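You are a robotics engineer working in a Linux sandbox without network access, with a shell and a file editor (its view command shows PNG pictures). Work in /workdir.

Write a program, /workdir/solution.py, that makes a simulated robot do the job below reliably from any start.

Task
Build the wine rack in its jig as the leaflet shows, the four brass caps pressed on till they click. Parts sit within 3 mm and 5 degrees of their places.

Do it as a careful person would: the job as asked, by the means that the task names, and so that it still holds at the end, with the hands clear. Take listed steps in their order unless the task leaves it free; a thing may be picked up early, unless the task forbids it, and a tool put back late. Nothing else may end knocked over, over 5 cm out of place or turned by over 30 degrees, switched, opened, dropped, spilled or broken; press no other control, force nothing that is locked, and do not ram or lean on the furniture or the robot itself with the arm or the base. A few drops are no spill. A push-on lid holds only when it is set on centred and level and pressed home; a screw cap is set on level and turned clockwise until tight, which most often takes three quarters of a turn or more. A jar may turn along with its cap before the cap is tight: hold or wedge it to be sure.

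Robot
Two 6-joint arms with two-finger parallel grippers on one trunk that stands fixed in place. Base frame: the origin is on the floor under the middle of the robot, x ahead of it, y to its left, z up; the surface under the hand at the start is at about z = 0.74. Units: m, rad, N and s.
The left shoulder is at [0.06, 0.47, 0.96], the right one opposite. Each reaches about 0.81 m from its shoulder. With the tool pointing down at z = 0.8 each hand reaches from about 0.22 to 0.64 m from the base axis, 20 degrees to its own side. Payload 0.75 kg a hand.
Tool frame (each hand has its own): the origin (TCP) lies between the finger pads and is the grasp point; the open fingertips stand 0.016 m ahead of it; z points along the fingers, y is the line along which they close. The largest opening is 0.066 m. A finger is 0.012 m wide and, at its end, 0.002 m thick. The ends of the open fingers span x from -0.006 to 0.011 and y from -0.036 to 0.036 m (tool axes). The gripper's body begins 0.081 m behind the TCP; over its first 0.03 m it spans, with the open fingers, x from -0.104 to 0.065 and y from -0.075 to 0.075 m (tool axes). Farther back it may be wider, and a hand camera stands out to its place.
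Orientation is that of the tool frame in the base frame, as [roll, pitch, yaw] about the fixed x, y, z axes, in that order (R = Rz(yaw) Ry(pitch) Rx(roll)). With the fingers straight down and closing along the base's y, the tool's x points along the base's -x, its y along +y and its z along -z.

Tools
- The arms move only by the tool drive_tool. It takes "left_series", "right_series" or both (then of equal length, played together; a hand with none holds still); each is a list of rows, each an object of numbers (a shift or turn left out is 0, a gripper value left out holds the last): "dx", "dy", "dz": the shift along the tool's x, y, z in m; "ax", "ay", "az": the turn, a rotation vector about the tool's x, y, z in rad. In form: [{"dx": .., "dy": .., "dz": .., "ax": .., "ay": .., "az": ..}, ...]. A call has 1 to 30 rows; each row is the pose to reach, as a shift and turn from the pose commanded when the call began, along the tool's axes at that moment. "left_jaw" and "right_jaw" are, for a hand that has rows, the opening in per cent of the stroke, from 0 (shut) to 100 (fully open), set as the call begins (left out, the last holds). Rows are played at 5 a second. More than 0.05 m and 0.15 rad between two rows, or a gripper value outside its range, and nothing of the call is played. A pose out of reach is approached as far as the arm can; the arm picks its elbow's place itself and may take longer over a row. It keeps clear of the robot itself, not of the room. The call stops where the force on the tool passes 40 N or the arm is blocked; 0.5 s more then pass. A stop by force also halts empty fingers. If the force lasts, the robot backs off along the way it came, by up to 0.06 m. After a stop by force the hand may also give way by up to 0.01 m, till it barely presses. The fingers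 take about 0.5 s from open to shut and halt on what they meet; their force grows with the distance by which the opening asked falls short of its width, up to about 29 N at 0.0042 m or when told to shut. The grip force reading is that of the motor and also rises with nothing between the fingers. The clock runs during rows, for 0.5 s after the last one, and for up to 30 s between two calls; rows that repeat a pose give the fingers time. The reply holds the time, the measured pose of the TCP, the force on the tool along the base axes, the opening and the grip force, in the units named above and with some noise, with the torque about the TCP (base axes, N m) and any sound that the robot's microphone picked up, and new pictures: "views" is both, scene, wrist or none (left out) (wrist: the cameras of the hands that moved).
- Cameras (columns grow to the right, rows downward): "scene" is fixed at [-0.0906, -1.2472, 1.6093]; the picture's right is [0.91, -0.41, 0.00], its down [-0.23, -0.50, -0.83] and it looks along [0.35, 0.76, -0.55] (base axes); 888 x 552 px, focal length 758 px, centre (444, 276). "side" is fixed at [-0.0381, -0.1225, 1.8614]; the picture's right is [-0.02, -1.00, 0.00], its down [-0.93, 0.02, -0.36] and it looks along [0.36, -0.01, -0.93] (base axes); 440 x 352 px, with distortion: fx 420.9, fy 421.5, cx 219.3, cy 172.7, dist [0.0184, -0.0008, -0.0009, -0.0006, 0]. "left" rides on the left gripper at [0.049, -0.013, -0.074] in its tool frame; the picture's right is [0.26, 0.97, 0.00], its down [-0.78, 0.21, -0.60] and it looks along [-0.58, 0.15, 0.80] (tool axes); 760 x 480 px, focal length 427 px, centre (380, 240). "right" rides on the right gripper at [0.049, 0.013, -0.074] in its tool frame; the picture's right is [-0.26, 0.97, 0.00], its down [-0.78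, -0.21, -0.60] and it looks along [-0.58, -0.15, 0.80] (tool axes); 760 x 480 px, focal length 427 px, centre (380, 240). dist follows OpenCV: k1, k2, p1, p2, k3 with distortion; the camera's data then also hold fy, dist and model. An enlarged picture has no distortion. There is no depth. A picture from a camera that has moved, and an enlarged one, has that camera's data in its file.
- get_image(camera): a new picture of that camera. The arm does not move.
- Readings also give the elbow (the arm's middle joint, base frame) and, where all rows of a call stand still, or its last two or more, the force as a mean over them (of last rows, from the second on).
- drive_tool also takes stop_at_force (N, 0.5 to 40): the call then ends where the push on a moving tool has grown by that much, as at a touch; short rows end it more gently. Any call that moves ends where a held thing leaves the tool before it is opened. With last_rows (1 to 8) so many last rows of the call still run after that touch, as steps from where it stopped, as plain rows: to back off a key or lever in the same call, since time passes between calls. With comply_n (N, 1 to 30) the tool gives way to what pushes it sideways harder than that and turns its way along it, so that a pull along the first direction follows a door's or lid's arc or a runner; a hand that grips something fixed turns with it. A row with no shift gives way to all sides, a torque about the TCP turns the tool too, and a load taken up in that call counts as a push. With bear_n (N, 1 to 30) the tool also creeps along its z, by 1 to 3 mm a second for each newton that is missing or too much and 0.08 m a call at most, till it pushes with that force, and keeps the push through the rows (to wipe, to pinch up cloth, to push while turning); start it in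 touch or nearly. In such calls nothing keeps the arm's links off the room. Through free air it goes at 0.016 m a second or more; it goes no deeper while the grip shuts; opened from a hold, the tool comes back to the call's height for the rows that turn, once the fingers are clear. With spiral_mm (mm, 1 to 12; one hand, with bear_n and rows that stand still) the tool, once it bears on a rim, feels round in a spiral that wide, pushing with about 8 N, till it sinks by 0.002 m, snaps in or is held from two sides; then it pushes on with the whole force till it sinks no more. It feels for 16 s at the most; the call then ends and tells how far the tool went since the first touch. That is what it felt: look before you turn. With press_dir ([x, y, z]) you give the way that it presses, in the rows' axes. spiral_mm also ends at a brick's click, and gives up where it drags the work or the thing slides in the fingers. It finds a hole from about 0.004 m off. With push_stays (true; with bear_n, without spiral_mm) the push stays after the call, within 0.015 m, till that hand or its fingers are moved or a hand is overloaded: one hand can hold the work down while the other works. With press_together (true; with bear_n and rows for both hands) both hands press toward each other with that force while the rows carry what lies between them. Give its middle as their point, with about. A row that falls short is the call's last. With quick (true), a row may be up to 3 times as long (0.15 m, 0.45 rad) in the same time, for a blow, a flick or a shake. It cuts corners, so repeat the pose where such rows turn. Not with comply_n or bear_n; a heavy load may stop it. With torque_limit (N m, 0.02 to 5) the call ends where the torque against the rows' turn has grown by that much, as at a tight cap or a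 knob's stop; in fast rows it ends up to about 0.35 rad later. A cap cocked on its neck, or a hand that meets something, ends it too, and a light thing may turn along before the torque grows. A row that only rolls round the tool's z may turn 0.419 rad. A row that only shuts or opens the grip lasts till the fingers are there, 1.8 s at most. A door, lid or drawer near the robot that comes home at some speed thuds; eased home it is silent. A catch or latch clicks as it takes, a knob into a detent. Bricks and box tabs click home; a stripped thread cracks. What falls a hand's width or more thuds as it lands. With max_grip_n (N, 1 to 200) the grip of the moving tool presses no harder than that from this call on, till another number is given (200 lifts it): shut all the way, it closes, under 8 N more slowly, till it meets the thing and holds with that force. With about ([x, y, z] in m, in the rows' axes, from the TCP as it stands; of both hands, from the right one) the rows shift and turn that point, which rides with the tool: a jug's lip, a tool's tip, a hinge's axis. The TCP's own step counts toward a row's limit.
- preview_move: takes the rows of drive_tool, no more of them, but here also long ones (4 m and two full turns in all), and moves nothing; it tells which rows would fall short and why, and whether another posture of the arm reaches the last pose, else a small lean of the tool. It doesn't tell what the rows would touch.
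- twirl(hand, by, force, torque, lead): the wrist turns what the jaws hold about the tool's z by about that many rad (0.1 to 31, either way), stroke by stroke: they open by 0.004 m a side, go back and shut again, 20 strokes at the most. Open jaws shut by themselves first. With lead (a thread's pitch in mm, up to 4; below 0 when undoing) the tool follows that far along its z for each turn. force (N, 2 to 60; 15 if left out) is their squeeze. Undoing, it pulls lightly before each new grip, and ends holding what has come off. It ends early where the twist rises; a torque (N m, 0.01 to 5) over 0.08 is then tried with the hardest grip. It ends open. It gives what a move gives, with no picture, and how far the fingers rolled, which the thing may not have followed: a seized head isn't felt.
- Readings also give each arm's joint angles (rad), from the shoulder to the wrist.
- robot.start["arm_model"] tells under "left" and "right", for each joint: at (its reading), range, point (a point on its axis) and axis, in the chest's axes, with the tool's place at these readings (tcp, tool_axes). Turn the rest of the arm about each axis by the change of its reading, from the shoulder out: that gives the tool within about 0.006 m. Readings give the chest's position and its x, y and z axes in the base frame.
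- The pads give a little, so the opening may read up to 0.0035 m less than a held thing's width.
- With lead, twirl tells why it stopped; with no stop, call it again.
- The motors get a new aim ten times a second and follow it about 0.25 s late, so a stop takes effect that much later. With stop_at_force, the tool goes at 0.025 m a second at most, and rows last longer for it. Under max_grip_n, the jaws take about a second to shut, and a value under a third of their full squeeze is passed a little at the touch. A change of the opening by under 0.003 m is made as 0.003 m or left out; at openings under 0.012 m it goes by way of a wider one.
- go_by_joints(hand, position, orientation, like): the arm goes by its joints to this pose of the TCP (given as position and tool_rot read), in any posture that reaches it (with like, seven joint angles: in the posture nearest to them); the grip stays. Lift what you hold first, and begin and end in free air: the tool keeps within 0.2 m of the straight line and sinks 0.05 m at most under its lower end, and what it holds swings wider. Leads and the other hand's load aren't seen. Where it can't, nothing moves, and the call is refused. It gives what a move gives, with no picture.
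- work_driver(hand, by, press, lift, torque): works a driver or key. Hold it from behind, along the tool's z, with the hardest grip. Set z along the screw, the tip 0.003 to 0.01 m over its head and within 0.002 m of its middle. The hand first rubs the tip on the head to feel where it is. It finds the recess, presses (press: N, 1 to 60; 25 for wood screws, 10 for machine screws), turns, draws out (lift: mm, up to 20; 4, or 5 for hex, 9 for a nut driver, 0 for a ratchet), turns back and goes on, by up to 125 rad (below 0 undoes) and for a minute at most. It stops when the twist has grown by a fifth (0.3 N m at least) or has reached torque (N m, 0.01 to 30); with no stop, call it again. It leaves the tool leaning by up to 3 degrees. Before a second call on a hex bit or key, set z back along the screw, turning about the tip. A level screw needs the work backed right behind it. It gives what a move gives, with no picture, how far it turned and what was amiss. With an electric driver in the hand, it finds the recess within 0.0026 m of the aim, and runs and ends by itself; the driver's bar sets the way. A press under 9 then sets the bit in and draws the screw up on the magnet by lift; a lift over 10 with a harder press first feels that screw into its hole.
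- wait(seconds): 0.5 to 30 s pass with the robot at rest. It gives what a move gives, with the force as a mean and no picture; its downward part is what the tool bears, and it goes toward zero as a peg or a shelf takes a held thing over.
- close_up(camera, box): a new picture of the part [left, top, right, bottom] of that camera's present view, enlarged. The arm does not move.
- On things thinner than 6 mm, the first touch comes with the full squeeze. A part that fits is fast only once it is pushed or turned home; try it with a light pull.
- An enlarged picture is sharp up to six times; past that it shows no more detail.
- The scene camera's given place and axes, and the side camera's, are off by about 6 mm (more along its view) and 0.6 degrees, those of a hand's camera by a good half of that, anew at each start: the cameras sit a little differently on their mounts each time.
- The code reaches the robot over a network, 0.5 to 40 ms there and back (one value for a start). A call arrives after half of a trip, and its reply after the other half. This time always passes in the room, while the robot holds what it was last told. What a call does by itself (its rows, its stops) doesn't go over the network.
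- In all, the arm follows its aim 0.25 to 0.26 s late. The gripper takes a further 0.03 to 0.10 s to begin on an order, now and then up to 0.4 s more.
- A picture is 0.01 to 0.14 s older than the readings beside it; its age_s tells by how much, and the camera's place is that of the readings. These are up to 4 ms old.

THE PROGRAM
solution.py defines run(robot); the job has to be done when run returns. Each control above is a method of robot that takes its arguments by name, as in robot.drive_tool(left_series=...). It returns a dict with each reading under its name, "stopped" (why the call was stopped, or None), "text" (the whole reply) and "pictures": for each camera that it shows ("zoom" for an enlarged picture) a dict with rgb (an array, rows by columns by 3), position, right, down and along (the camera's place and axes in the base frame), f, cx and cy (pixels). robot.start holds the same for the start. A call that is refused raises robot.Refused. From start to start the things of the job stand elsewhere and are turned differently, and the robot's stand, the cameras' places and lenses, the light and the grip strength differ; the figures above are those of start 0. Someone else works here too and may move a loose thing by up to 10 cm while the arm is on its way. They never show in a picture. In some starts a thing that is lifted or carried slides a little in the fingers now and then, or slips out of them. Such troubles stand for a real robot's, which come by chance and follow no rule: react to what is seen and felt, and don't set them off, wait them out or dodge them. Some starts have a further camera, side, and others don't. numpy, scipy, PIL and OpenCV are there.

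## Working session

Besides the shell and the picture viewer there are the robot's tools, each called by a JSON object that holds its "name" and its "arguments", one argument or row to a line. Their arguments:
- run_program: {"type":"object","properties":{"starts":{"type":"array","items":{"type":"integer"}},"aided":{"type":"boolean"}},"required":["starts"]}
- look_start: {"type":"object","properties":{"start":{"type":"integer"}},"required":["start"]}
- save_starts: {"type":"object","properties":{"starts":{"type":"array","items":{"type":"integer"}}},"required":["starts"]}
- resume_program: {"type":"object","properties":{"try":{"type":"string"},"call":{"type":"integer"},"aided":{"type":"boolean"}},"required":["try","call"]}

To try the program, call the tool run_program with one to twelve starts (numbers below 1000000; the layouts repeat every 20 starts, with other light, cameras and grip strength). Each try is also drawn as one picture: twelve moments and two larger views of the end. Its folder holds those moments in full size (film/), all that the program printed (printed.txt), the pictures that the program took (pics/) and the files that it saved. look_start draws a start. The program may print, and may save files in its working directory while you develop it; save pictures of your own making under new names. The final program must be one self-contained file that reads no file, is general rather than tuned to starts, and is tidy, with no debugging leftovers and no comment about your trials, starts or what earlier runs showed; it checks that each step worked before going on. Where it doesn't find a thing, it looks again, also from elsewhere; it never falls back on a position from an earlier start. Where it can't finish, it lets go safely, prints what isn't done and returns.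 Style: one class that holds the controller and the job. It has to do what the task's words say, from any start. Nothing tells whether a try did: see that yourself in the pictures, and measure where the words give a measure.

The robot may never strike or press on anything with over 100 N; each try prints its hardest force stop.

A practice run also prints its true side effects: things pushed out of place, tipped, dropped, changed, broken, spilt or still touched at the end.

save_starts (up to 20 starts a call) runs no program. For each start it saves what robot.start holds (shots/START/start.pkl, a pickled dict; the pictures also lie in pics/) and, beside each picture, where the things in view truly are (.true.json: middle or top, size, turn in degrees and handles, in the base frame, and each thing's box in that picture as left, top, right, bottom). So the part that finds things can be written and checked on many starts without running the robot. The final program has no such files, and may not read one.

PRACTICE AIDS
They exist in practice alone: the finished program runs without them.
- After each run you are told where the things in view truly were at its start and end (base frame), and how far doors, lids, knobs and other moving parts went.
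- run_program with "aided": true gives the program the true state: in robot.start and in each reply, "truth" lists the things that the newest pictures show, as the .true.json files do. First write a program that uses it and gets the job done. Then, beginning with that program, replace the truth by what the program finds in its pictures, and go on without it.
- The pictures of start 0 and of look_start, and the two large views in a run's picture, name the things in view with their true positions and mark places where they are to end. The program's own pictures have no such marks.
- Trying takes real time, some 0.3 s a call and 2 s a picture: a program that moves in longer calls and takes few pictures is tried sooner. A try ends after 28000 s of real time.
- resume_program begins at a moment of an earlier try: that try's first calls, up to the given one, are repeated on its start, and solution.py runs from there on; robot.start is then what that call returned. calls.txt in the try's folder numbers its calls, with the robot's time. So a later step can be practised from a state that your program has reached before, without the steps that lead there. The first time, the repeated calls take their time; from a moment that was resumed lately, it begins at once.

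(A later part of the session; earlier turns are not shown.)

View /workdir/dev/m1.png

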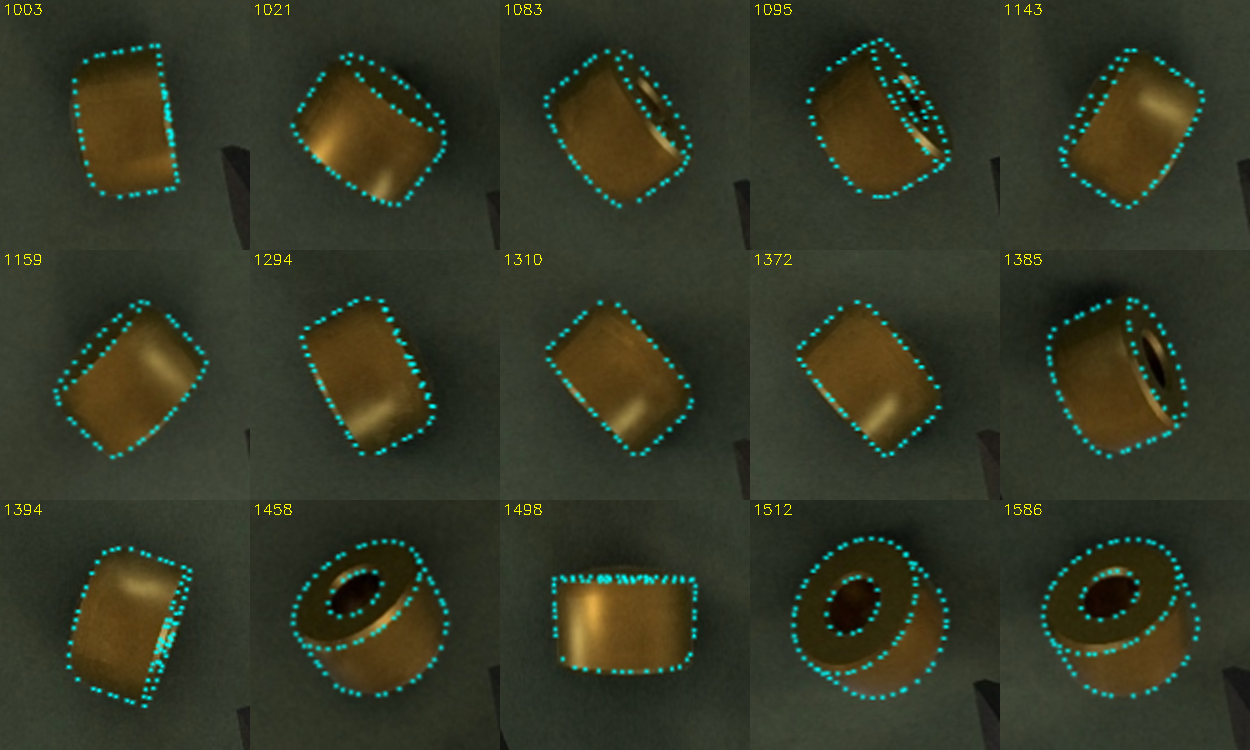

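```bash
cd /workdir/dev; ls; ls src; wc -l src/*; cat src/h_work.py
```

```text
__pycache__
a1.py
a10.py
a11.py
a12.py
a13.py
a14.py
a15.py
a16.py
a17.py
a18.py
a19.py
a2.py
a20.py
a21.py
a22.py
a23.pkl
a23.py
a24.py
a25.py
a26.py
a27.py
a28.py
a29.py
a3.py
a30.py
a31.py
a32.py
a33.py
a34.py
a35.py
a36.py
a37.py
a38.py
a39.py
a4.py
a40.py
a41.py
a42.py
a43.py
a44.py
a45.py
a46.py
a47.py
a48.py
a5.py
a6.py
a7.out
a7.py
a8.py
a9.py
body.pkl
dims.py
ed.py
fingers.pkl
flip.pkl
geo.py
kin.py
lead019.pkl
lg.py
lg.sh
loc0.pkl
loc20.pkl
loose0.pkl
loose1.pkl
loose10.pkl
loose2.pkl
loose3.pkl
loose4.pkl
loose5.pkl
loose6.pkl
loose7.pkl
loose8.pkl
loose9.pkl
m1.png
m2.png
m3.png
mk.sh
mont.py
mounts.pkl
o1
o2
om.py
p.out
p0.out
p1.out
plot.py
prep0.pkl
prep1.pkl
prep10.pkl
prep2.pkl
prep3.pkl
prep4.pkl
prep5.pkl
prep6.pkl
prep7.pkl
prep8.pkl
prep9.pkl
rack.py
res.sh
s0.pkl
s1.pkl
src
src_020
src_021
src_024
src_027
sv.py
t1.py
t10.py
t11.py
t2.py
t20.py
t21.py
t22.py
t23.py
t24.py
t25.py
t26.py
t27.py
t28.py
t29.py
t3.py
t30.py
t4.py
t5.py
t6.py
t7.py
t8.py
t9.py
tr.py
u.py
use.sh
v1.py
v2.py
w_dev.py
w_id.py
w_prev.py
w_survey.py
w_x.py
a_geometry.py
b_shapes.py
c_vision.py
d_arms.py
d_job.py
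e_control.py
f_survey.py
g_plan.py
h_work.py
z_end.py
   93 src/a_geometry.py
  197 src/b_shapes.py
  326 src/c_vision.py
   85 src/d_arms.py
   86 src/d_job.py
  357 src/e_control.py
  178 src/f_survey.py
  167 src/g_plan.py
  301 src/h_work.py
    4 src/z_end.py
 1794 total

    # ------------------------------------------------------------ taking a part

    def take(self, move):
        """Picks a part up; tells whether the hand holds it."""
        arm, part, handling = move.arm, move.part, HANDLING[move.part.kind]
        marks, grasp = carry(part.pose, part.shape.marks), part.pose @ move.grip
        stages = np.array([grasp @ shift(z=-handling.back), grasp, lifted(part.kind, grasp)])
        if not self.travel(arm, self.joints_for(arm, stages)[0], handling.opening):
            return False
        view = self.picture(arm)
        if not (self.observe([view], part) and self.apart(part)):
            return self.lose(part)
        if part.kind in BARS and self.on_table(part):
            align_along(view, part, self.things())
        if self.seated(part) or np.linalg.norm(carry(part.pose, part.shape.marks) - marks, axis=1).max() > 5 * MM:
            self.handy.discard(part.kind)
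            return False
        grasp = part.pose @ move.grip
        if self.settle(arm, grasp @ shift(z=-handling.back / 2), 2 * MM, 2) and self.settle(arm, grasp, 1.2 * MM, 4):
            self.set_jaws(arm, 0)
            if self.grips(arm, part):
                return self.lift(arm, part, move.grip)
            self.set_jaws(arm, handling.opening)
        self.withdraw(arm, handling)
        return False

    @staticmethod
    def grips(arm, part):
        return -4.5 * MM < arm.width - HANDLING[part.kind].width < 3 * MM

    def lift(self, arm, part, grip):
        """Raises the gripped part, which squares itself between the pads; tells whether it stays in the hand."""
        pose = inverse(world(arm.jaws)) @ part.pose
        closing = pose[:3, :3] @ (grip[:3, 1].round() if part.kind in BARS else unit(grip[:3, 1] * [1, 1, 0]))
        part.pose = PAD @ step_pose(np.r_[0, 0, 0, np.cross(closing, [0, 1, 0])]) @ inverse(PAD) @ pose
        part.pose[1, 3] = 0
        self.loose.remove(part)
        part.parent, arm.held, arm.grip.pose, arm.grip.cov = arm.grip, part, shift(), TAKEN
        self.drive(arm, self.line(arm, lifted(part.kind, world(arm.jaws))))
        if self.grips(arm, part) and not self.observe([self.picture(arm)], part):
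            arm.grip.cov = TAKEN + SLIDE
        return self.grips(arm, part)

    def withdraw(self, arm, handling):
        self.drive(arm, self.line(arm, world(arm.jaws) @ shift(z=-handling.back)))

    # ------------------------------------------------------------ putting it in its place

    def place_for(self, target):
        """A seat's pose, shifted and turned to suit the parts below it as they were seen."""
        marks = carry(target.pose, SHAPES[target.kind].marks)
        below = np.concatenate([carry(part.pose, part.shape.marks) for part in self.built[::-1]] + [np.ones((1, 3))])
        distance = np.linalg.norm(marks[:, None] + [0, 0, target.depth] - below, axis=2)
        meets = distance.min(1) < 25 * MM
        if not meets.any():
            return target.pose
        levers = marks[meets] - marks[meets].mean(0)
        offsets = (below[distance.argmin(1)] - marks)[meets] * [1, 1, 0]
        yaw = np.cross(levers, offsets)[:, 2].sum() / ((levers ** 2).sum() + 1e-6)
        return shift(*offsets.mean(0)) @ target.pose @ turn(2, yaw)

    def post_watcher(self, arm, marks, postures):
        """Takes an arm to where it sees the marks, clear of the other arm in these postures; tells whether it is."""
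        worker, focus, crowd = self.other(arm), marks.mean(0), []
        for q in postures:
            frames, jaws = self.true_links(worker, q), self.jaws_at(worker, q)
            poses = [jaws @ part.pose for part in worker.fingers + [worker.palm]] + [frames[3], frames[1]]
            crowd.append([Frame(pose, shape=part.shape) for pose, part in zip(poses, self.parts_of(worker))])
        toward = np.arctan2(*(arm.base.pose[:3, 3] - focus)[1::-1])
        eyes = [focus + carry(turn(2, toward + side * DEG) @ turn(1, -rise * DEG), [distance, 0, 0])
                for side in range(-60, 61, 20) for rise in (30, 42, 55) for distance in (.24, .29, .34)]
        q = np.r_[[arm.q], self.viewpoints(arm, eyes, focus, 17 * DEG)]
        q = q[self.room(arm, q, arm.width, sum(crowd, []), enough=.05) > .035]
        cameras = self.true_links(arm, q)[6] @ arm.camera.pose
        local = carry(inverse(cameras), marks)
        pixels = local[..., :2] / local[..., 2:] * arm.lens.f + arm.lens.centre
        bare = cast(Record(**vars(arm.lens), blinds=arm.fingers), pixels.reshape(-1, 2) + [0, 30], [])[2] < 0
        framed = ((pixels > 40) & (pixels < arm.lens.size - 40)).all(2) & bare.reshape(pixels.shape[:2])
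        sights = cameras[:, None, :3, 3] - marks
        rays = marks[:, None] + unit(sights)[:, :, None] * np.arange(.03, .2, .01)[:, None]
        shut = [part for part in self.built if part.kind == 'post'] + crowd[1]
        free = clearance(rays.reshape(-1, *rays.shape[2:]), np.zeros(rays.shape[2]), shut).reshape(framed.shape)
        cost = (2 * (1 - framed * np.clip(free / .01, 0, 1)).mean(1) + 5 * np.linalg.norm(sights, axis=2).mean(1)
                + np.abs(unit(sights)[..., 2] - .6).mean(1) + strain(q) / 2 + .03 * np.abs(q - arm.q).sum(1)
                - .3 * (q == arm.q).all(1))
        return any((goal == arm.q).all() or self.travel(arm, [goal]) for goal in q[np.argsort(cost)[:4]])

    def inspect(self, arm, part, watcher, thorough=False):
        """Looks at a part from the working hand and, enlarged, from the watching one; tells whether it shows."""
        views = [self.picture(arm)]
        if watcher:
            marks = carry(world(part), box(part.shape.lo, part.shape.hi))
            pixels = project(watcher.lens, marks)[0]
            zoom = np.clip((watcher.lens.size / (np.ptp(pixels, axis=0) + 100)).min(), 1, 2.2)
            views.append(self.picture(watcher, (pixels.min(0) + pixels.max(0)) / 2, zoom))
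        return self.observe(views, part, thorough)

    def put(self, arm, target):
        """Carries the held part to its place and sets it in; tells whether it is there."""
        part, handling, probe, self.clicked = arm.held, HANDLING[target.kind], PROBES[0], False
        stances = target.pose @ handling.turns @ inverse(arm.grip.pose @ part.pose)
        turned = handling.turns[self.stance_costs(arm, handling, stances, self.obstacles(), 8).argmin()]

        def goal(height):
            return shift(*probe, height) @ self.place_for(target) @ turned @ inverse(arm.grip.pose @ part.pose)

        postures = self.joints_for(arm, np.array([goal(target.depth + 25 * MM), goal(target.depth), goal(0),
                                                  goal(0) @ shift(z=-handling.back)]))[0]
        if not self.travel(arm, postures):
            return False
        marks = carry(shift(z=target.depth) @ target.pose, part.shape.marks)
        seen = not target.depth and self.inspect(arm, part, None)
        watcher = self.other(arm) if not seen and self.post_watcher(self.other(arm), marks, postures) else None
        if not (seen or self.inspect(arm, part, watcher) or not target.depth):
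            return False
        self.settle(arm, goal(target.depth + 6 * MM), 1.5 * MM, 2)
        if not target.depth:
            self.inspect(arm, part, watcher)
            self.settle(arm, goal(0), 1.2 * MM, 2)
            down = self.miss(arm, goal(0))[:, 2].max() > -4 * MM
            return down and self.grips(arm, part) and self.release(arm, target, watcher)
        for probe in PROBES:
            if not (self.grips(arm, part) and self.inspect(arm, part, watcher)):
                return False
            if self.enter(arm, goal, target, watcher) and self.lower(arm, goal, watcher):
                return self.release(arm, target, watcher)
            rise = self.miss(arm, goal(target.depth + 5 * MM))[:, 2].max()
            self.drive(arm, self.line(arm, shift(z=max(rise, 0)) @ world(arm.jaws)))
        return False

    def enter(self, arm, goal, target, watcher):
        """Dips the held part lightly into its seat, anew from above where it meets a rim; tells whether it is in."""
        entry, aside = target.depth - 5 * MM, np.zeros(2)
        for _ in range(5):
            over, down = [shift(*aside) @ goal(height) for height in (target.depth + 3 * MM, entry)]
            self.drive(arm, np.r_[self.line(arm, over), self.line(arm, down, 3 * MM, over)])
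            miss = self.miss(arm, goal(entry))
            if -miss[:, 2].mean() < 2.7 * MM:
                return self.reached(arm, goal, entry, watcher)
            aside += np.clip(.7 * miss.mean(0)[:2], -2 * MM, 2 * MM)
        return False

    def reached(self, arm, goal, height, watcher):
        """Whether the pictures show both ends of the held part down at a height over its seat."""
        return self.inspect(arm, arm.held, watcher, True) and -self.miss(arm, goal(height))[:, 2].min() < 2.7 * MM

    def lower(self, arm, goal, watcher):
        """Lets the held part down from the mouth of its seat; tells whether it is home."""
        for _ in range(3):
            if -self.miss(arm, goal(0))[:, 2].min() < 1.5 * MM:
                return True
            self.drive(arm, self.line(arm, goal(-1 * MM), 5 * MM))
            if self.reached(arm, goal, 0, watcher):
                return True
        return False

    def release(self, arm, target, watcher):
        """Lets go of the held part, draws back and presses a cap home; tells whether the part is in its place."""
        part, handling = arm.held, HANDLING[target.kind]
        part.pose, part.cov, part.parent, arm.held = world(part), spread(1.5, 1), None, None
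        self.loose.append(part)
        self.set_jaws(arm, handling.opening)
        self.withdraw(arm, handling)
        seen = self.inspect(arm, part, watcher, True)
        if target is not SEATS[len(self.built)]:
            return self.rest(part) if seen and target.pose[2, 2] > .99 else self.lose(part)
        if part.kind == 'cap':
            if not (self.clicked or self.press(arm, part)):
                return self.lose(part)
            part.pose = self.place_for(target) @ shift(z=-PROUD * MM)
            return self.adopt(part, part.pose)
        return self.seated(part) if seen else self.lose(part)

    def rest(self, part):
        """Makes a part that was set on the table lie on it exactly; tells whether it is there or in the holder."""
        if self.on_table(part):
            yaw = np.arctan2(*part.pose[1::-1, 0])
            part.pose = shift(*part.pose[:2, 3]) @ turn(2, yaw) @ HANDLING[part.kind].rests[0]
            part.cov = lying(part.pose, 1.5, .5)
        return not self.astray(part)

    def seated(self, part):
        """Whether a loose wooden part lies in the next seat, which makes it one of the rack."""
        target = SEATS[len(self.built)]
        poses = target.pose @ HANDLING[target.kind].turns
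        pose = poses[np.abs(poses - part.pose).sum((1, 2)).argmin()]
        off = np.abs(carry(part.pose, part.shape.marks) - carry(pose, part.shape.marks)).max()
        return part.kind == target.kind != 'cap' and off < 3.5 * MM and self.adopt(part, pose)

    def adopt(self, part, pose):
        self.loose.remove(part)
        self.built.append(part)
        self.seats[part], part.cov = Frame(pose), SEATED
        return True

    def press(self, arm, cap):
        """Presses a cap home with the shut fingertips; tells whether it clicked."""
        start = world(arm.jaws)
        tip = FINGERTIP[carry(start, FINGERTIP)[:, 2].argmin()]
        self.set_jaws(arm, 0)
        for _ in range(3):
            goal = shift(*carry(cap.pose, [0, 0, CAP_HEIGHT * MM]) - carry(start, tip)) @ start
            over = shift(z=6 * MM) @ goal
            if self.settle(arm, over, 1.2 * MM, 4):
                self.drive(arm, self.line(arm, shift(z=-1 * MM) @ goal, 3 * MM))
                self.push(arm, goal, tip)
            self.drive(arm, np.r_[self.line(arm, over), self.line(arm, start, start=over)])
            if self.clicked or not self.observe([self.picture(arm)], cap):
                break
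        return self.clicked

    def push(self, arm, goal, tip):
        """Bears straight down with a fingertip, harder and harder, till there is a click or the tip strays."""
        slack = np.zeros(6)
        for force in range(3, 28, 3):
            miss = carry(goal, tip) - carry(world(arm.jaws), tip)
            if self.clicked or np.hypot(*miss[:2]) > 6 * MM or miss[2] > 10 * MM:
                break
            q = self.joints_for(arm, shift(z=-miss[2]) @ goal)[0]
            frames, lead = links(q), leads(q) + arm.leads
            give = -force * rises(frames, carry(frames[6], tip)) / STIFFNESS
            slack += .7 * (q - arm.q)
            aim = q + slack + give + lead.mean(0) + np.tanh(give / .004) * (lead[1] - lead[0]) / 2
            if self.play(arm, [aim] * 3)['stopped']:
                break

    def lose(self, part):
        """Gives a part up for lost, keeping in mind where it was last."""
        self.lost.append(body(part.kind, world(part), spread(4, 2)))
        self.fallen |= self.astray(self.lost[-1])
        self.handy.discard(part.kind)
        self.loose = [each for each in self.loose if each is not part]
        for arm in self.arms:
            arm.held = None if arm.held is part else arm.held
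        return False

    def set_aside(self, arm):
        """Puts the held part down where it can be taken again: a post in the holder, else on the table."""
        part, handling, obstacles = arm.held, HANDLING[arm.held.kind], self.obstacles()
        sockets = [T for T in self.sockets() if part.kind == 'post' and self.apart(body('post', T))]
        for spots, depth in ((np.array(sockets), LOWER_TENON * MM), (self.free_spots(part, obstacles), 0)):
            if not (len(spots) and arm.held):
                continue
            stances = spots[:, None] @ handling.turns @ inverse(arm.grip.pose @ part.pose)
            costs = np.linalg.norm(spots[:, :3, 3] - world(part)[:3, 3], axis=1)
            best = np.argsort(costs + self.stance_costs(arm, handling, stances, ()).min(1))[:60]
            costs = costs[best] + self.stance_costs(arm, handling, stances[best], obstacles, 4).min(1)
            for spot in spots[best[np.argsort(costs)[:np.isfinite(costs).sum()]]][:3]:
                if arm.held and self.grips(arm, part):
                    self.put(arm, Record(kind=part.kind, pose=spot, depth=depth))

    def let_go(self, arm):
        """Lowers the held part till it or the hand is about to touch something, and opens the hand."""
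        part, start = arm.held, world(arm.jaws)
        path = self.line(arm, shift(z=-start[2, 3]) @ start, 3 * MM)
        free = np.cumprod(self.room(arm, path, arm.width, self.obstacles(), part) > 0).sum()
        if free:
            self.drive(arm, path[:free][::-3][::-1])
        self.lose(part)
        self.set_jaws(arm, HANDLING[part.kind].opening)
        self.drive(arm, self.line(arm, shift(z=.03) @ start))

    def free_hands(self):
        for arm in self.arms:
            if arm.held and self.grips(arm, arm.held):
                self.set_aside(arm)
            if arm.held and self.grips(arm, arm.held):
                self.let_go(arm)
            if arm.held:
                self.lose(arm.held)

    # ------------------------------------------------------------ the job

    def step(self):
        """Makes the next move; tells whether it worked."""
        move = self.plan()
        return move is not None and self.take(move) and self.put(move.arm, move.target)

    def build(self):
        """Fills the seats in the leaflet's order, looking over the table anew when setbacks add up."""
        for _ in range(MOST_MOVES):
            done = len(self.built)
            if done == len(SEATS) or self.setbacks > MOST_SETBACKS:
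                break
            self.seek(everywhere=self.setbacks % 3 == 2)
            worked = any(map(self.seated, self.loose)) or self.step()
            self.free_hands()
            self.setbacks = 0 if len(self.built) > done else self.setbacks + (not worked)

    def run(self):
        try:
            self.find_jig()
            self.build()
        except (RuntimeError, ValueError, self.robot.Refused) as error:
            print('Stopped:', error)
        self.free_hands()
        for arm in self.arms:
            self.make_way(arm)
        missing = ', '.join(each.kind for each in SEATS[len(self.built):])
        print(f'Not done. Still to be fitted: {missing}.' if missing else 'The rack is built; all caps have clicked.')
```

```bash
cd /workdir/dev; cat src/g_plan.py src/d_job.py
```

```text
    # ------------------------------------------------------------ planning

    def stance_costs(self, arm, handling, jaws, obstacles, worst=1):
        """What it costs to take or leave a part with the jaws at these poses; infinite from worst mm amiss."""
        stages = [lifted(handling.kind, jaws)]
        if obstacles:
            stages += [jaws @ shift(z=-share * handling.back) for share in (0, .5, 1)]
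        q, short = self.joints_for(arm, np.array(stages))
        short = short.max(0) / MM
        costs = np.where(short > worst - 1, np.inf, strain(q).max(0) + short)
        for stage in q if obstacles else ():
            use = np.isfinite(costs)
            room = self.room(arm, stage[use], handling.opening, obstacles, enough=5 * MM) / MM
            costs[use] += np.where(room < -worst, np.inf, (1 - room / 5) ** 2)
        return costs

    def site_costs(self, handling, poses, obstacles=()):
        """The costs of having a part at a pose, or at each of several: by arm, pose, symmetric turn and grip."""
        jaws = (poses[..., None, :, :] @ handling.turns)[..., None, :, :] @ handling.grips
        return np.array([self.stance_costs(arm, handling, jaws, obstacles) for arm in self.arms]) + handling.costs / 2

    def best_move(self, part, handling, taking, leaving, target):
        """The cheapest arm and grip for a move, from the costs at its two ends; after setbacks, also others."""
        costs = taking + leaving.min(1, keepdims=True)
        whims = self.rng.random((len(costs), 1, costs.shape[2])) * 2 * max(self.setbacks - 1, 0)
        a, turned, k = np.unravel_index((costs + whims).argmin(), costs.shape)
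        return Record(cost=costs[a, turned, k], arm=self.arms[a], part=part, target=target,
                      grip=handling.turns[turned] @ handling.grips[k])

    def scene_at(self, index, without=None):
        """The obstacles that there will be when a seat's turn comes."""
        wanted = {each.kind for each in SEATS[index:]}
        present = [thing for thing in self.obstacles()
                   if thing is not without and (thing not in self.loose or thing.kind in wanted)]
        return present + [body(each.kind, each.pose) for each in SEATS[len(self.built):index]]

    def assign(self, kind):
        """The direct moves that fill the open seats of a kind most cheaply, in the seats' order."""
        handling, parts = HANDLING[kind], [part for part in self.loose if part.kind == kind]
        moves = []
        for index in [k for k in range(len(self.built), len(SEATS)) if SEATS[k].kind == kind][:len(parts)]:
            if not moves or SEATS[index - 1].kind != kind:
                takings = [self.site_costs(handling, world(part), self.scene_at(index, part)) for part in parts]
            leaving = self.site_costs(handling, SEATS[index].pose, self.scene_at(index))
            moves.append([self.best_move(part, handling, taking, leaving, SEATS[index])
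                          for part, taking in zip(parts, takings)])
        direct = np.array([[move.cost for move in row] for row in moves]).reshape(len(moves), len(parts))
        costs = np.minimum(direct, 2 * DETOUR)
        costs[:1] += 10 * np.isinf(direct[:1]) * (kind == 'post')
        return [moves[i][k] for i, k in zip(*linear_sum_assignment(costs))]

    def skewed_grip(self, part, obstacles):
        """A way to hold, a little askew, a part that no square grip reaches."""
        handling, bar = HANDLING[part.kind], part.kind in BARS
        hi = np.array([np.pi, .09 if bar else 3 * MM, 6 * MM, 48 * DEG, 15 * DEG])
        lo = np.array([-np.pi, -hi[1], 2 * MM, -60 * DEG, -15 * DEG])
        choices = []
        for arm in self.arms:
            trials = self.rng.uniform(lo, hi, (1500, 5))
            for scale in (.06, .04, .02, .01, 0):
                yaws = np.round(trials[:, 0] / np.pi) * np.pi if bar else trials[:, 0]
                grips = turn(2, yaws) @ np.array([grip_pose(part.kind, *row[1:]) for row in trials])
                costs = self.stance_costs(arm, handling, world(part) @ grips, obstacles, 15 if scale else 2)
                costs += ((trials / hi)[:, [1, 2, 4]] ** 2).sum(1)
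                best = np.argsort(costs)[:30]
                jitter = scale * (hi - lo) * self.rng.normal(size=(240, 5))
                trials = np.clip(np.tile(trials[best], (8, 1)) + jitter, lo, hi)
            choices.append((grips[best[0]], costs[best[0]]))
        grips, costs = map(np.array, zip(*choices))
        taking = np.full((2, len(handling.turns), 2), np.inf)
        taking[[0, 1], 0, [0, 1]] = costs
        return Record(**{**vars(handling), 'grips': grips, 'costs': np.zeros(2)}), taking

    def free_spots(self, part, obstacles):
        """Poses on the table at which the part would lie clear of everything."""
        places = MAP_GRID[::6, ::6][self.ground[::6, ::6]]
        poses = np.array([shift(x, y) @ turn(2, np.copysign(90 * DEG, y)) for x, y in places]).reshape(-1, 4, 4)
        poses, shape = poses @ HANDLING[part.kind].rests[0], part.shape
        points = carry(poses, np.r_[shape.filling, skin(box(shape.lo - 8 * MM, shape.hi + 8 * MM), .015)])
        others = [thing for thing in obstacles if thing not in (part, self.table)]
        clear = clearance(points, np.zeros(points.shape[1]), others) > 5 * MM
        return poses[clear & self.on_ground(points).all(1)]

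    @staticmethod
    def tipping(bar, roll, spots):
        """Shallow grips for a bar that lies rolled, and poses on one edge from which it tips toward lying right."""
        square = HANDLING[bar.kind]
        grips = turn(0, -roll) @ shift(z=8 * MM) @ square.turns[:, None] @ square.grips
        handling = Record(**{**vars(square), 'grips': grips.reshape(-1, 4, 4), 'costs': np.tile(square.costs, 2)})
        return handling, shift(z=3.5 * MM) @ spots @ turn(0, roll - np.copysign(TIPPING, roll))

    def detour(self, part, target):
        """The move to a spot on the table from which the part can go on to its seat when that one's turn comes."""
        index = [each is target for each in SEATS].index(True)
        now, later = self.scene_at(len(self.built), part), self.scene_at(index, part)
        square = handling = HANDLING[part.kind]
        spots = drops = self.free_spots(part, now + later)
        roll = np.arctan2(*part.pose[2, 1:3])
        if part.kind in BARS and abs(roll) > TIPPING:
            spots = np.r_[spots, spots @ turn(2, np.pi)]
            handling, drops = self.tipping(part, roll, spots)
        taking, best = self.site_costs(handling, part.pose, now), Record(cost=np.inf)
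        if taking.min() > 2 * DETOUR and part.kind != 'post' and handling is square:
            handling, taking = min((handling, taking), self.skewed_grip(part, now), key=lambda way: way[1].min())
        if taking.min() == np.inf or not len(spots):
            return best
        leaving = self.site_costs(square, target.pose, later).min(1, keepdims=True)
        estimate = sum((self.site_costs(way, poses) + end[:, None]).min((0, 2, 3)) for way, poses, end in
                       ((handling, drops, taking.min(1, keepdims=True)), (square, spots, leaving)))
        estimate += DETOUR + np.linalg.norm(spots[:, :2, 3] - part.pose[:2, 3], axis=1) / 2
        for _ in range(25):
            k = estimate.argmin()
            if estimate[k] + .2 >= best.cost:
                break
            move = self.best_move(part, handling, taking, self.site_costs(handling, drops[k], now),
                                  Record(kind=part.kind, pose=drops[k], depth=0))
            move.cost += DETOUR + (self.site_costs(square, spots[k], later) + leaving).min()
            best = move if move.cost < best.cost else best
            estimate += np.linalg.norm(spots[:, :2, 3] - spots[k, :2, 3], axis=1) < .05
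            estimate[k] = np.inf
        return best

    @staticmethod
    def on_table(part):
        handling = HANDLING[part.kind]
        return carry(part.pose, handling.middle)[2] < TABLE_Z + handling.size[2] / 2 + 4 * MM

    def sockets(self):
        return [self.holder.pose @ shift(y=y * MM) for y in HOLDER_HOLES] if self.holder else []

    def astray(self, part):
        """Whether a loose part is elsewhere than on the table or in the holder."""
        return not (self.on_table(part) or any(np.abs(T - part.pose)[:3, 3].max() < 5 * MM for T in self.sockets()))

    def rescue(self, part):
        """The move that takes a part to the next seat of its kind or to a free spot, or None."""
        target = next(each for each in SEATS[len(self.built):] if each.kind == part.kind)
        handling, obstacles = HANDLING[part.kind], self.scene_at(len(self.built), part)
        moves = [self.detour(part, target)]
        if target is SEATS[len(self.built)]:
            moves.append(self.best_move(part, handling, self.site_costs(handling, part.pose, obstacles),
                                        self.site_costs(handling, target.pose, obstacles), target))
        move = min(moves, key=lambda each: each.cost)
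        return move if move.cost < np.inf else None

    def plan(self):
        """The next move: one that brings out a part which the growing rack would shut in, or one for the next seat."""
        kind = SEATS[len(self.built)].kind
        for part in filter(self.astray, self.loose):
            return self.rescue(part)
        for later in ('cap', *BARS) if kind == 'post' else ('cap',):
            if later not in self.handy and later != kind:
                awkward = [move for move in self.assign(later) if move.cost > 2 * DETOUR]
                for move in awkward:
                    detour = self.detour(move.part, move.target)
                    if detour.cost < move.cost:
                        return detour
                if not awkward:
                    self.handy.add(later)
        moves = self.assign(kind)
        for move in moves[:1]:
            if move.cost > 2 * DETOUR and (self.on_table(move.part) or move.cost == np.inf):
                move = min(move, self.detour(move.part, move.target), key=lambda each: each.cost)
            if move.cost < np.inf:
                return move
        return next(filter(None, (self.rescue(move.part) for move in moves[1:])), None)
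# ---------------------------------------------------------------- the leaflet's steps and the ways to hold a part

def seat(kind, x, y, z, yaw, depth):
    """A part's place in the rack, and how deep the part goes into what lies below it."""
    return Record(kind=kind, pose=shift(x * MM, y * MM, z * MM) @ turn(2, yaw * DEG), depth=depth * MM)


def layer(bottom, rail_depth, cross_depth):
    z, half = bottom + BAR_HEIGHT / 2, BAR_HEIGHT / 2
    return [seat('rail', PITCH, 0, z, 90, rail_depth), seat('rail', -PITCH, 0, z, 90, rail_depth),
            seat('cross', 0, PITCH, z, 0, cross_depth), seat('cross', 0, -PITCH, z, 0, cross_depth),
            seat('middle', 0, 0, z, 0, half), seat('key', 0, 0, z, 90, half)]


def corners(kind, z, depth):
    return [seat(kind, x * PITCH, y * PITCH, z, 0, depth) for x in (-1, 1) for y in (-1, 1)]


UPPER_LAYER = BAR_HEIGHT + POST_LENGTH
PROUD = 2  # How far a cap stands up till it is pressed.
SEATS = (layer(0, 6, BAR_HEIGHT / 2) + corners('post', BAR_HEIGHT, LOWER_TENON)
         + layer(UPPER_LAYER, UPPER_TENON, UPPER_TENON - BAR_HEIGHT / 2)
         + corners('cap', UPPER_LAYER + BAR_HEIGHT + PROUD, UPPER_TENON - BAR_HEIGHT - PROUD))
PAD = shift(4.75 * MM, 0, 11 * MM)
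FINGERTIP = np.array([[-.3, 0, 16], [9.8, 0, 16]]) * MM


def grip_pose(kind, along, height, tilt, roll=0):
    """The jaws in a part's frame, the fingertips' lowest corner at a height over its underside."""
    low = SHAPES[kind].lo[2] + 5 * MM * (abs(np.sin(tilt)) + np.cos(tilt)) + 14 * MM * abs(np.sin(roll))
    return shift(along, 0, low + height) @ turn(0, roll) @ turn(1, np.pi + tilt) @ inverse(PAD)


def lifted(kind, jaws):
    """Where the jaws go on taking a part: back the way they came with a cap, straight up with the others."""
    return jaws @ shift(z=-40 * MM) if kind == 'cap' else shift(z=35 * MM) @ jaws


def laid(shape, attitude):
    """The pose in which a shape that is turned so touches the table, its middle over the origin."""
    corners = carry(attitude, box(shape.lo, shape.hi))
    return shift(*-corners.mean(0)[:2], TABLE_Z - corners[:, 2].min()) @ attitude


def make_handling(kind):
    """How a kind of part is held (poses of the jaws in its frame, with costs), its symmetries and how it may lie."""
    if kind == 'post':
        places, steepest = [(0, z, (z - 60) / 200) for z in (60, 75, 90, 104)], 66
        attitudes = turn(1, np.array([90, -90]) * DEG)
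    elif kind == 'cap':
        places, steepest, attitudes = [(0, 2, 0)], 48, [shift()]
    else:
        places = [(s * x, z, (x / 100) ** 2 + (z - 3) / 10) for s in (-1, 1)
                  for x, z in ((20, 3), (34, 3), (48, 3), (60, 3), (74, 8))]
        steepest, attitudes = 48, turn(0, np.arange(4) * 90 * DEG)
    tilts = np.arange(-steepest, steepest + 1, 6) * DEG
    grips = np.array([grip_pose(kind, x * MM, z * MM, tilt) for x, z, _ in places for tilt in tilts])
    costs = np.array([cost + .5 * (tilt - .1) ** 2 for _, _, cost in places for tilt in tilts])
    shape = SHAPES[kind]
    points, radii = hand_balls(shape.hi[1] - shape.lo[1] + 10 * MM)
    fits = clearance(carry(grips, points), radii, [body(kind, shift())]) > 1.5 * MM
    middle, size = (shape.hi + shape.lo) / 2, (shape.hi - shape.lo)[::-1 if kind == 'post' else 1]
    return Record(kind=kind, grips=grips[fits], costs=costs[fits], width=size[1], opening=size[1] + 10 * MM,
                  turns=turn(2, np.arange(0, 360, 180 if kind in BARS else 15) * DEG),
                  back=(70 if kind == 'post' else 45) * MM, middle=middle, size=size,
                  rests=np.array([laid(shape, attitude) for attitude in attitudes]))


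HANDLING = {each.kind: make_handling(each.kind) for each in SEATS[:7] + SEATS[-1:]}
# How unsure a part's pose in the jaws is: on being taken, from look to look, and once it has slid.
TAKEN, CREEP = spread((2, .4, 2), (.5, 1.5, .5)), spread((.7, .15, .7), (.1, .5, .1))
SLIDE = spread((4, .1, 4), (.1, 4, .1))
MOUNTED = spread(4, .3)
SEATED = spread((.8, .8, .3), .3)
YAWS = np.arange(0, 180, 3) * DEG
SURE = .35
DETOUR = 1.2
CARD_LEAN, TIPPING = 25 * DEG, 55 * DEG
# Places on the left to survey the table from (eye x, y, z and target x, y); the right arm mirrors them.
STATIONS = ((-.15, .11, .33, -.12, .03), (-.19, .3, .33, -.17, .29), (-.13, .38, .36, -.1, .42),
            (-.08, .28, .38, -.04, .28), (.03, .37, .36, .09, .42), (.04, .3, .36, .12, .3), (.1, .14, .34, .17, .1))
# Where about its seat a part is tried, one attempt after the other.
PROBES = np.array([(0, 0), (0, 0), (1, 1), (-1, -1), (1, -1), (-1, 1), (0, 2), (0, -2), (2, 0), (-2, 0)]) * MM
MOST_SETBACKS, MOST_MOVES = 8, 70
```

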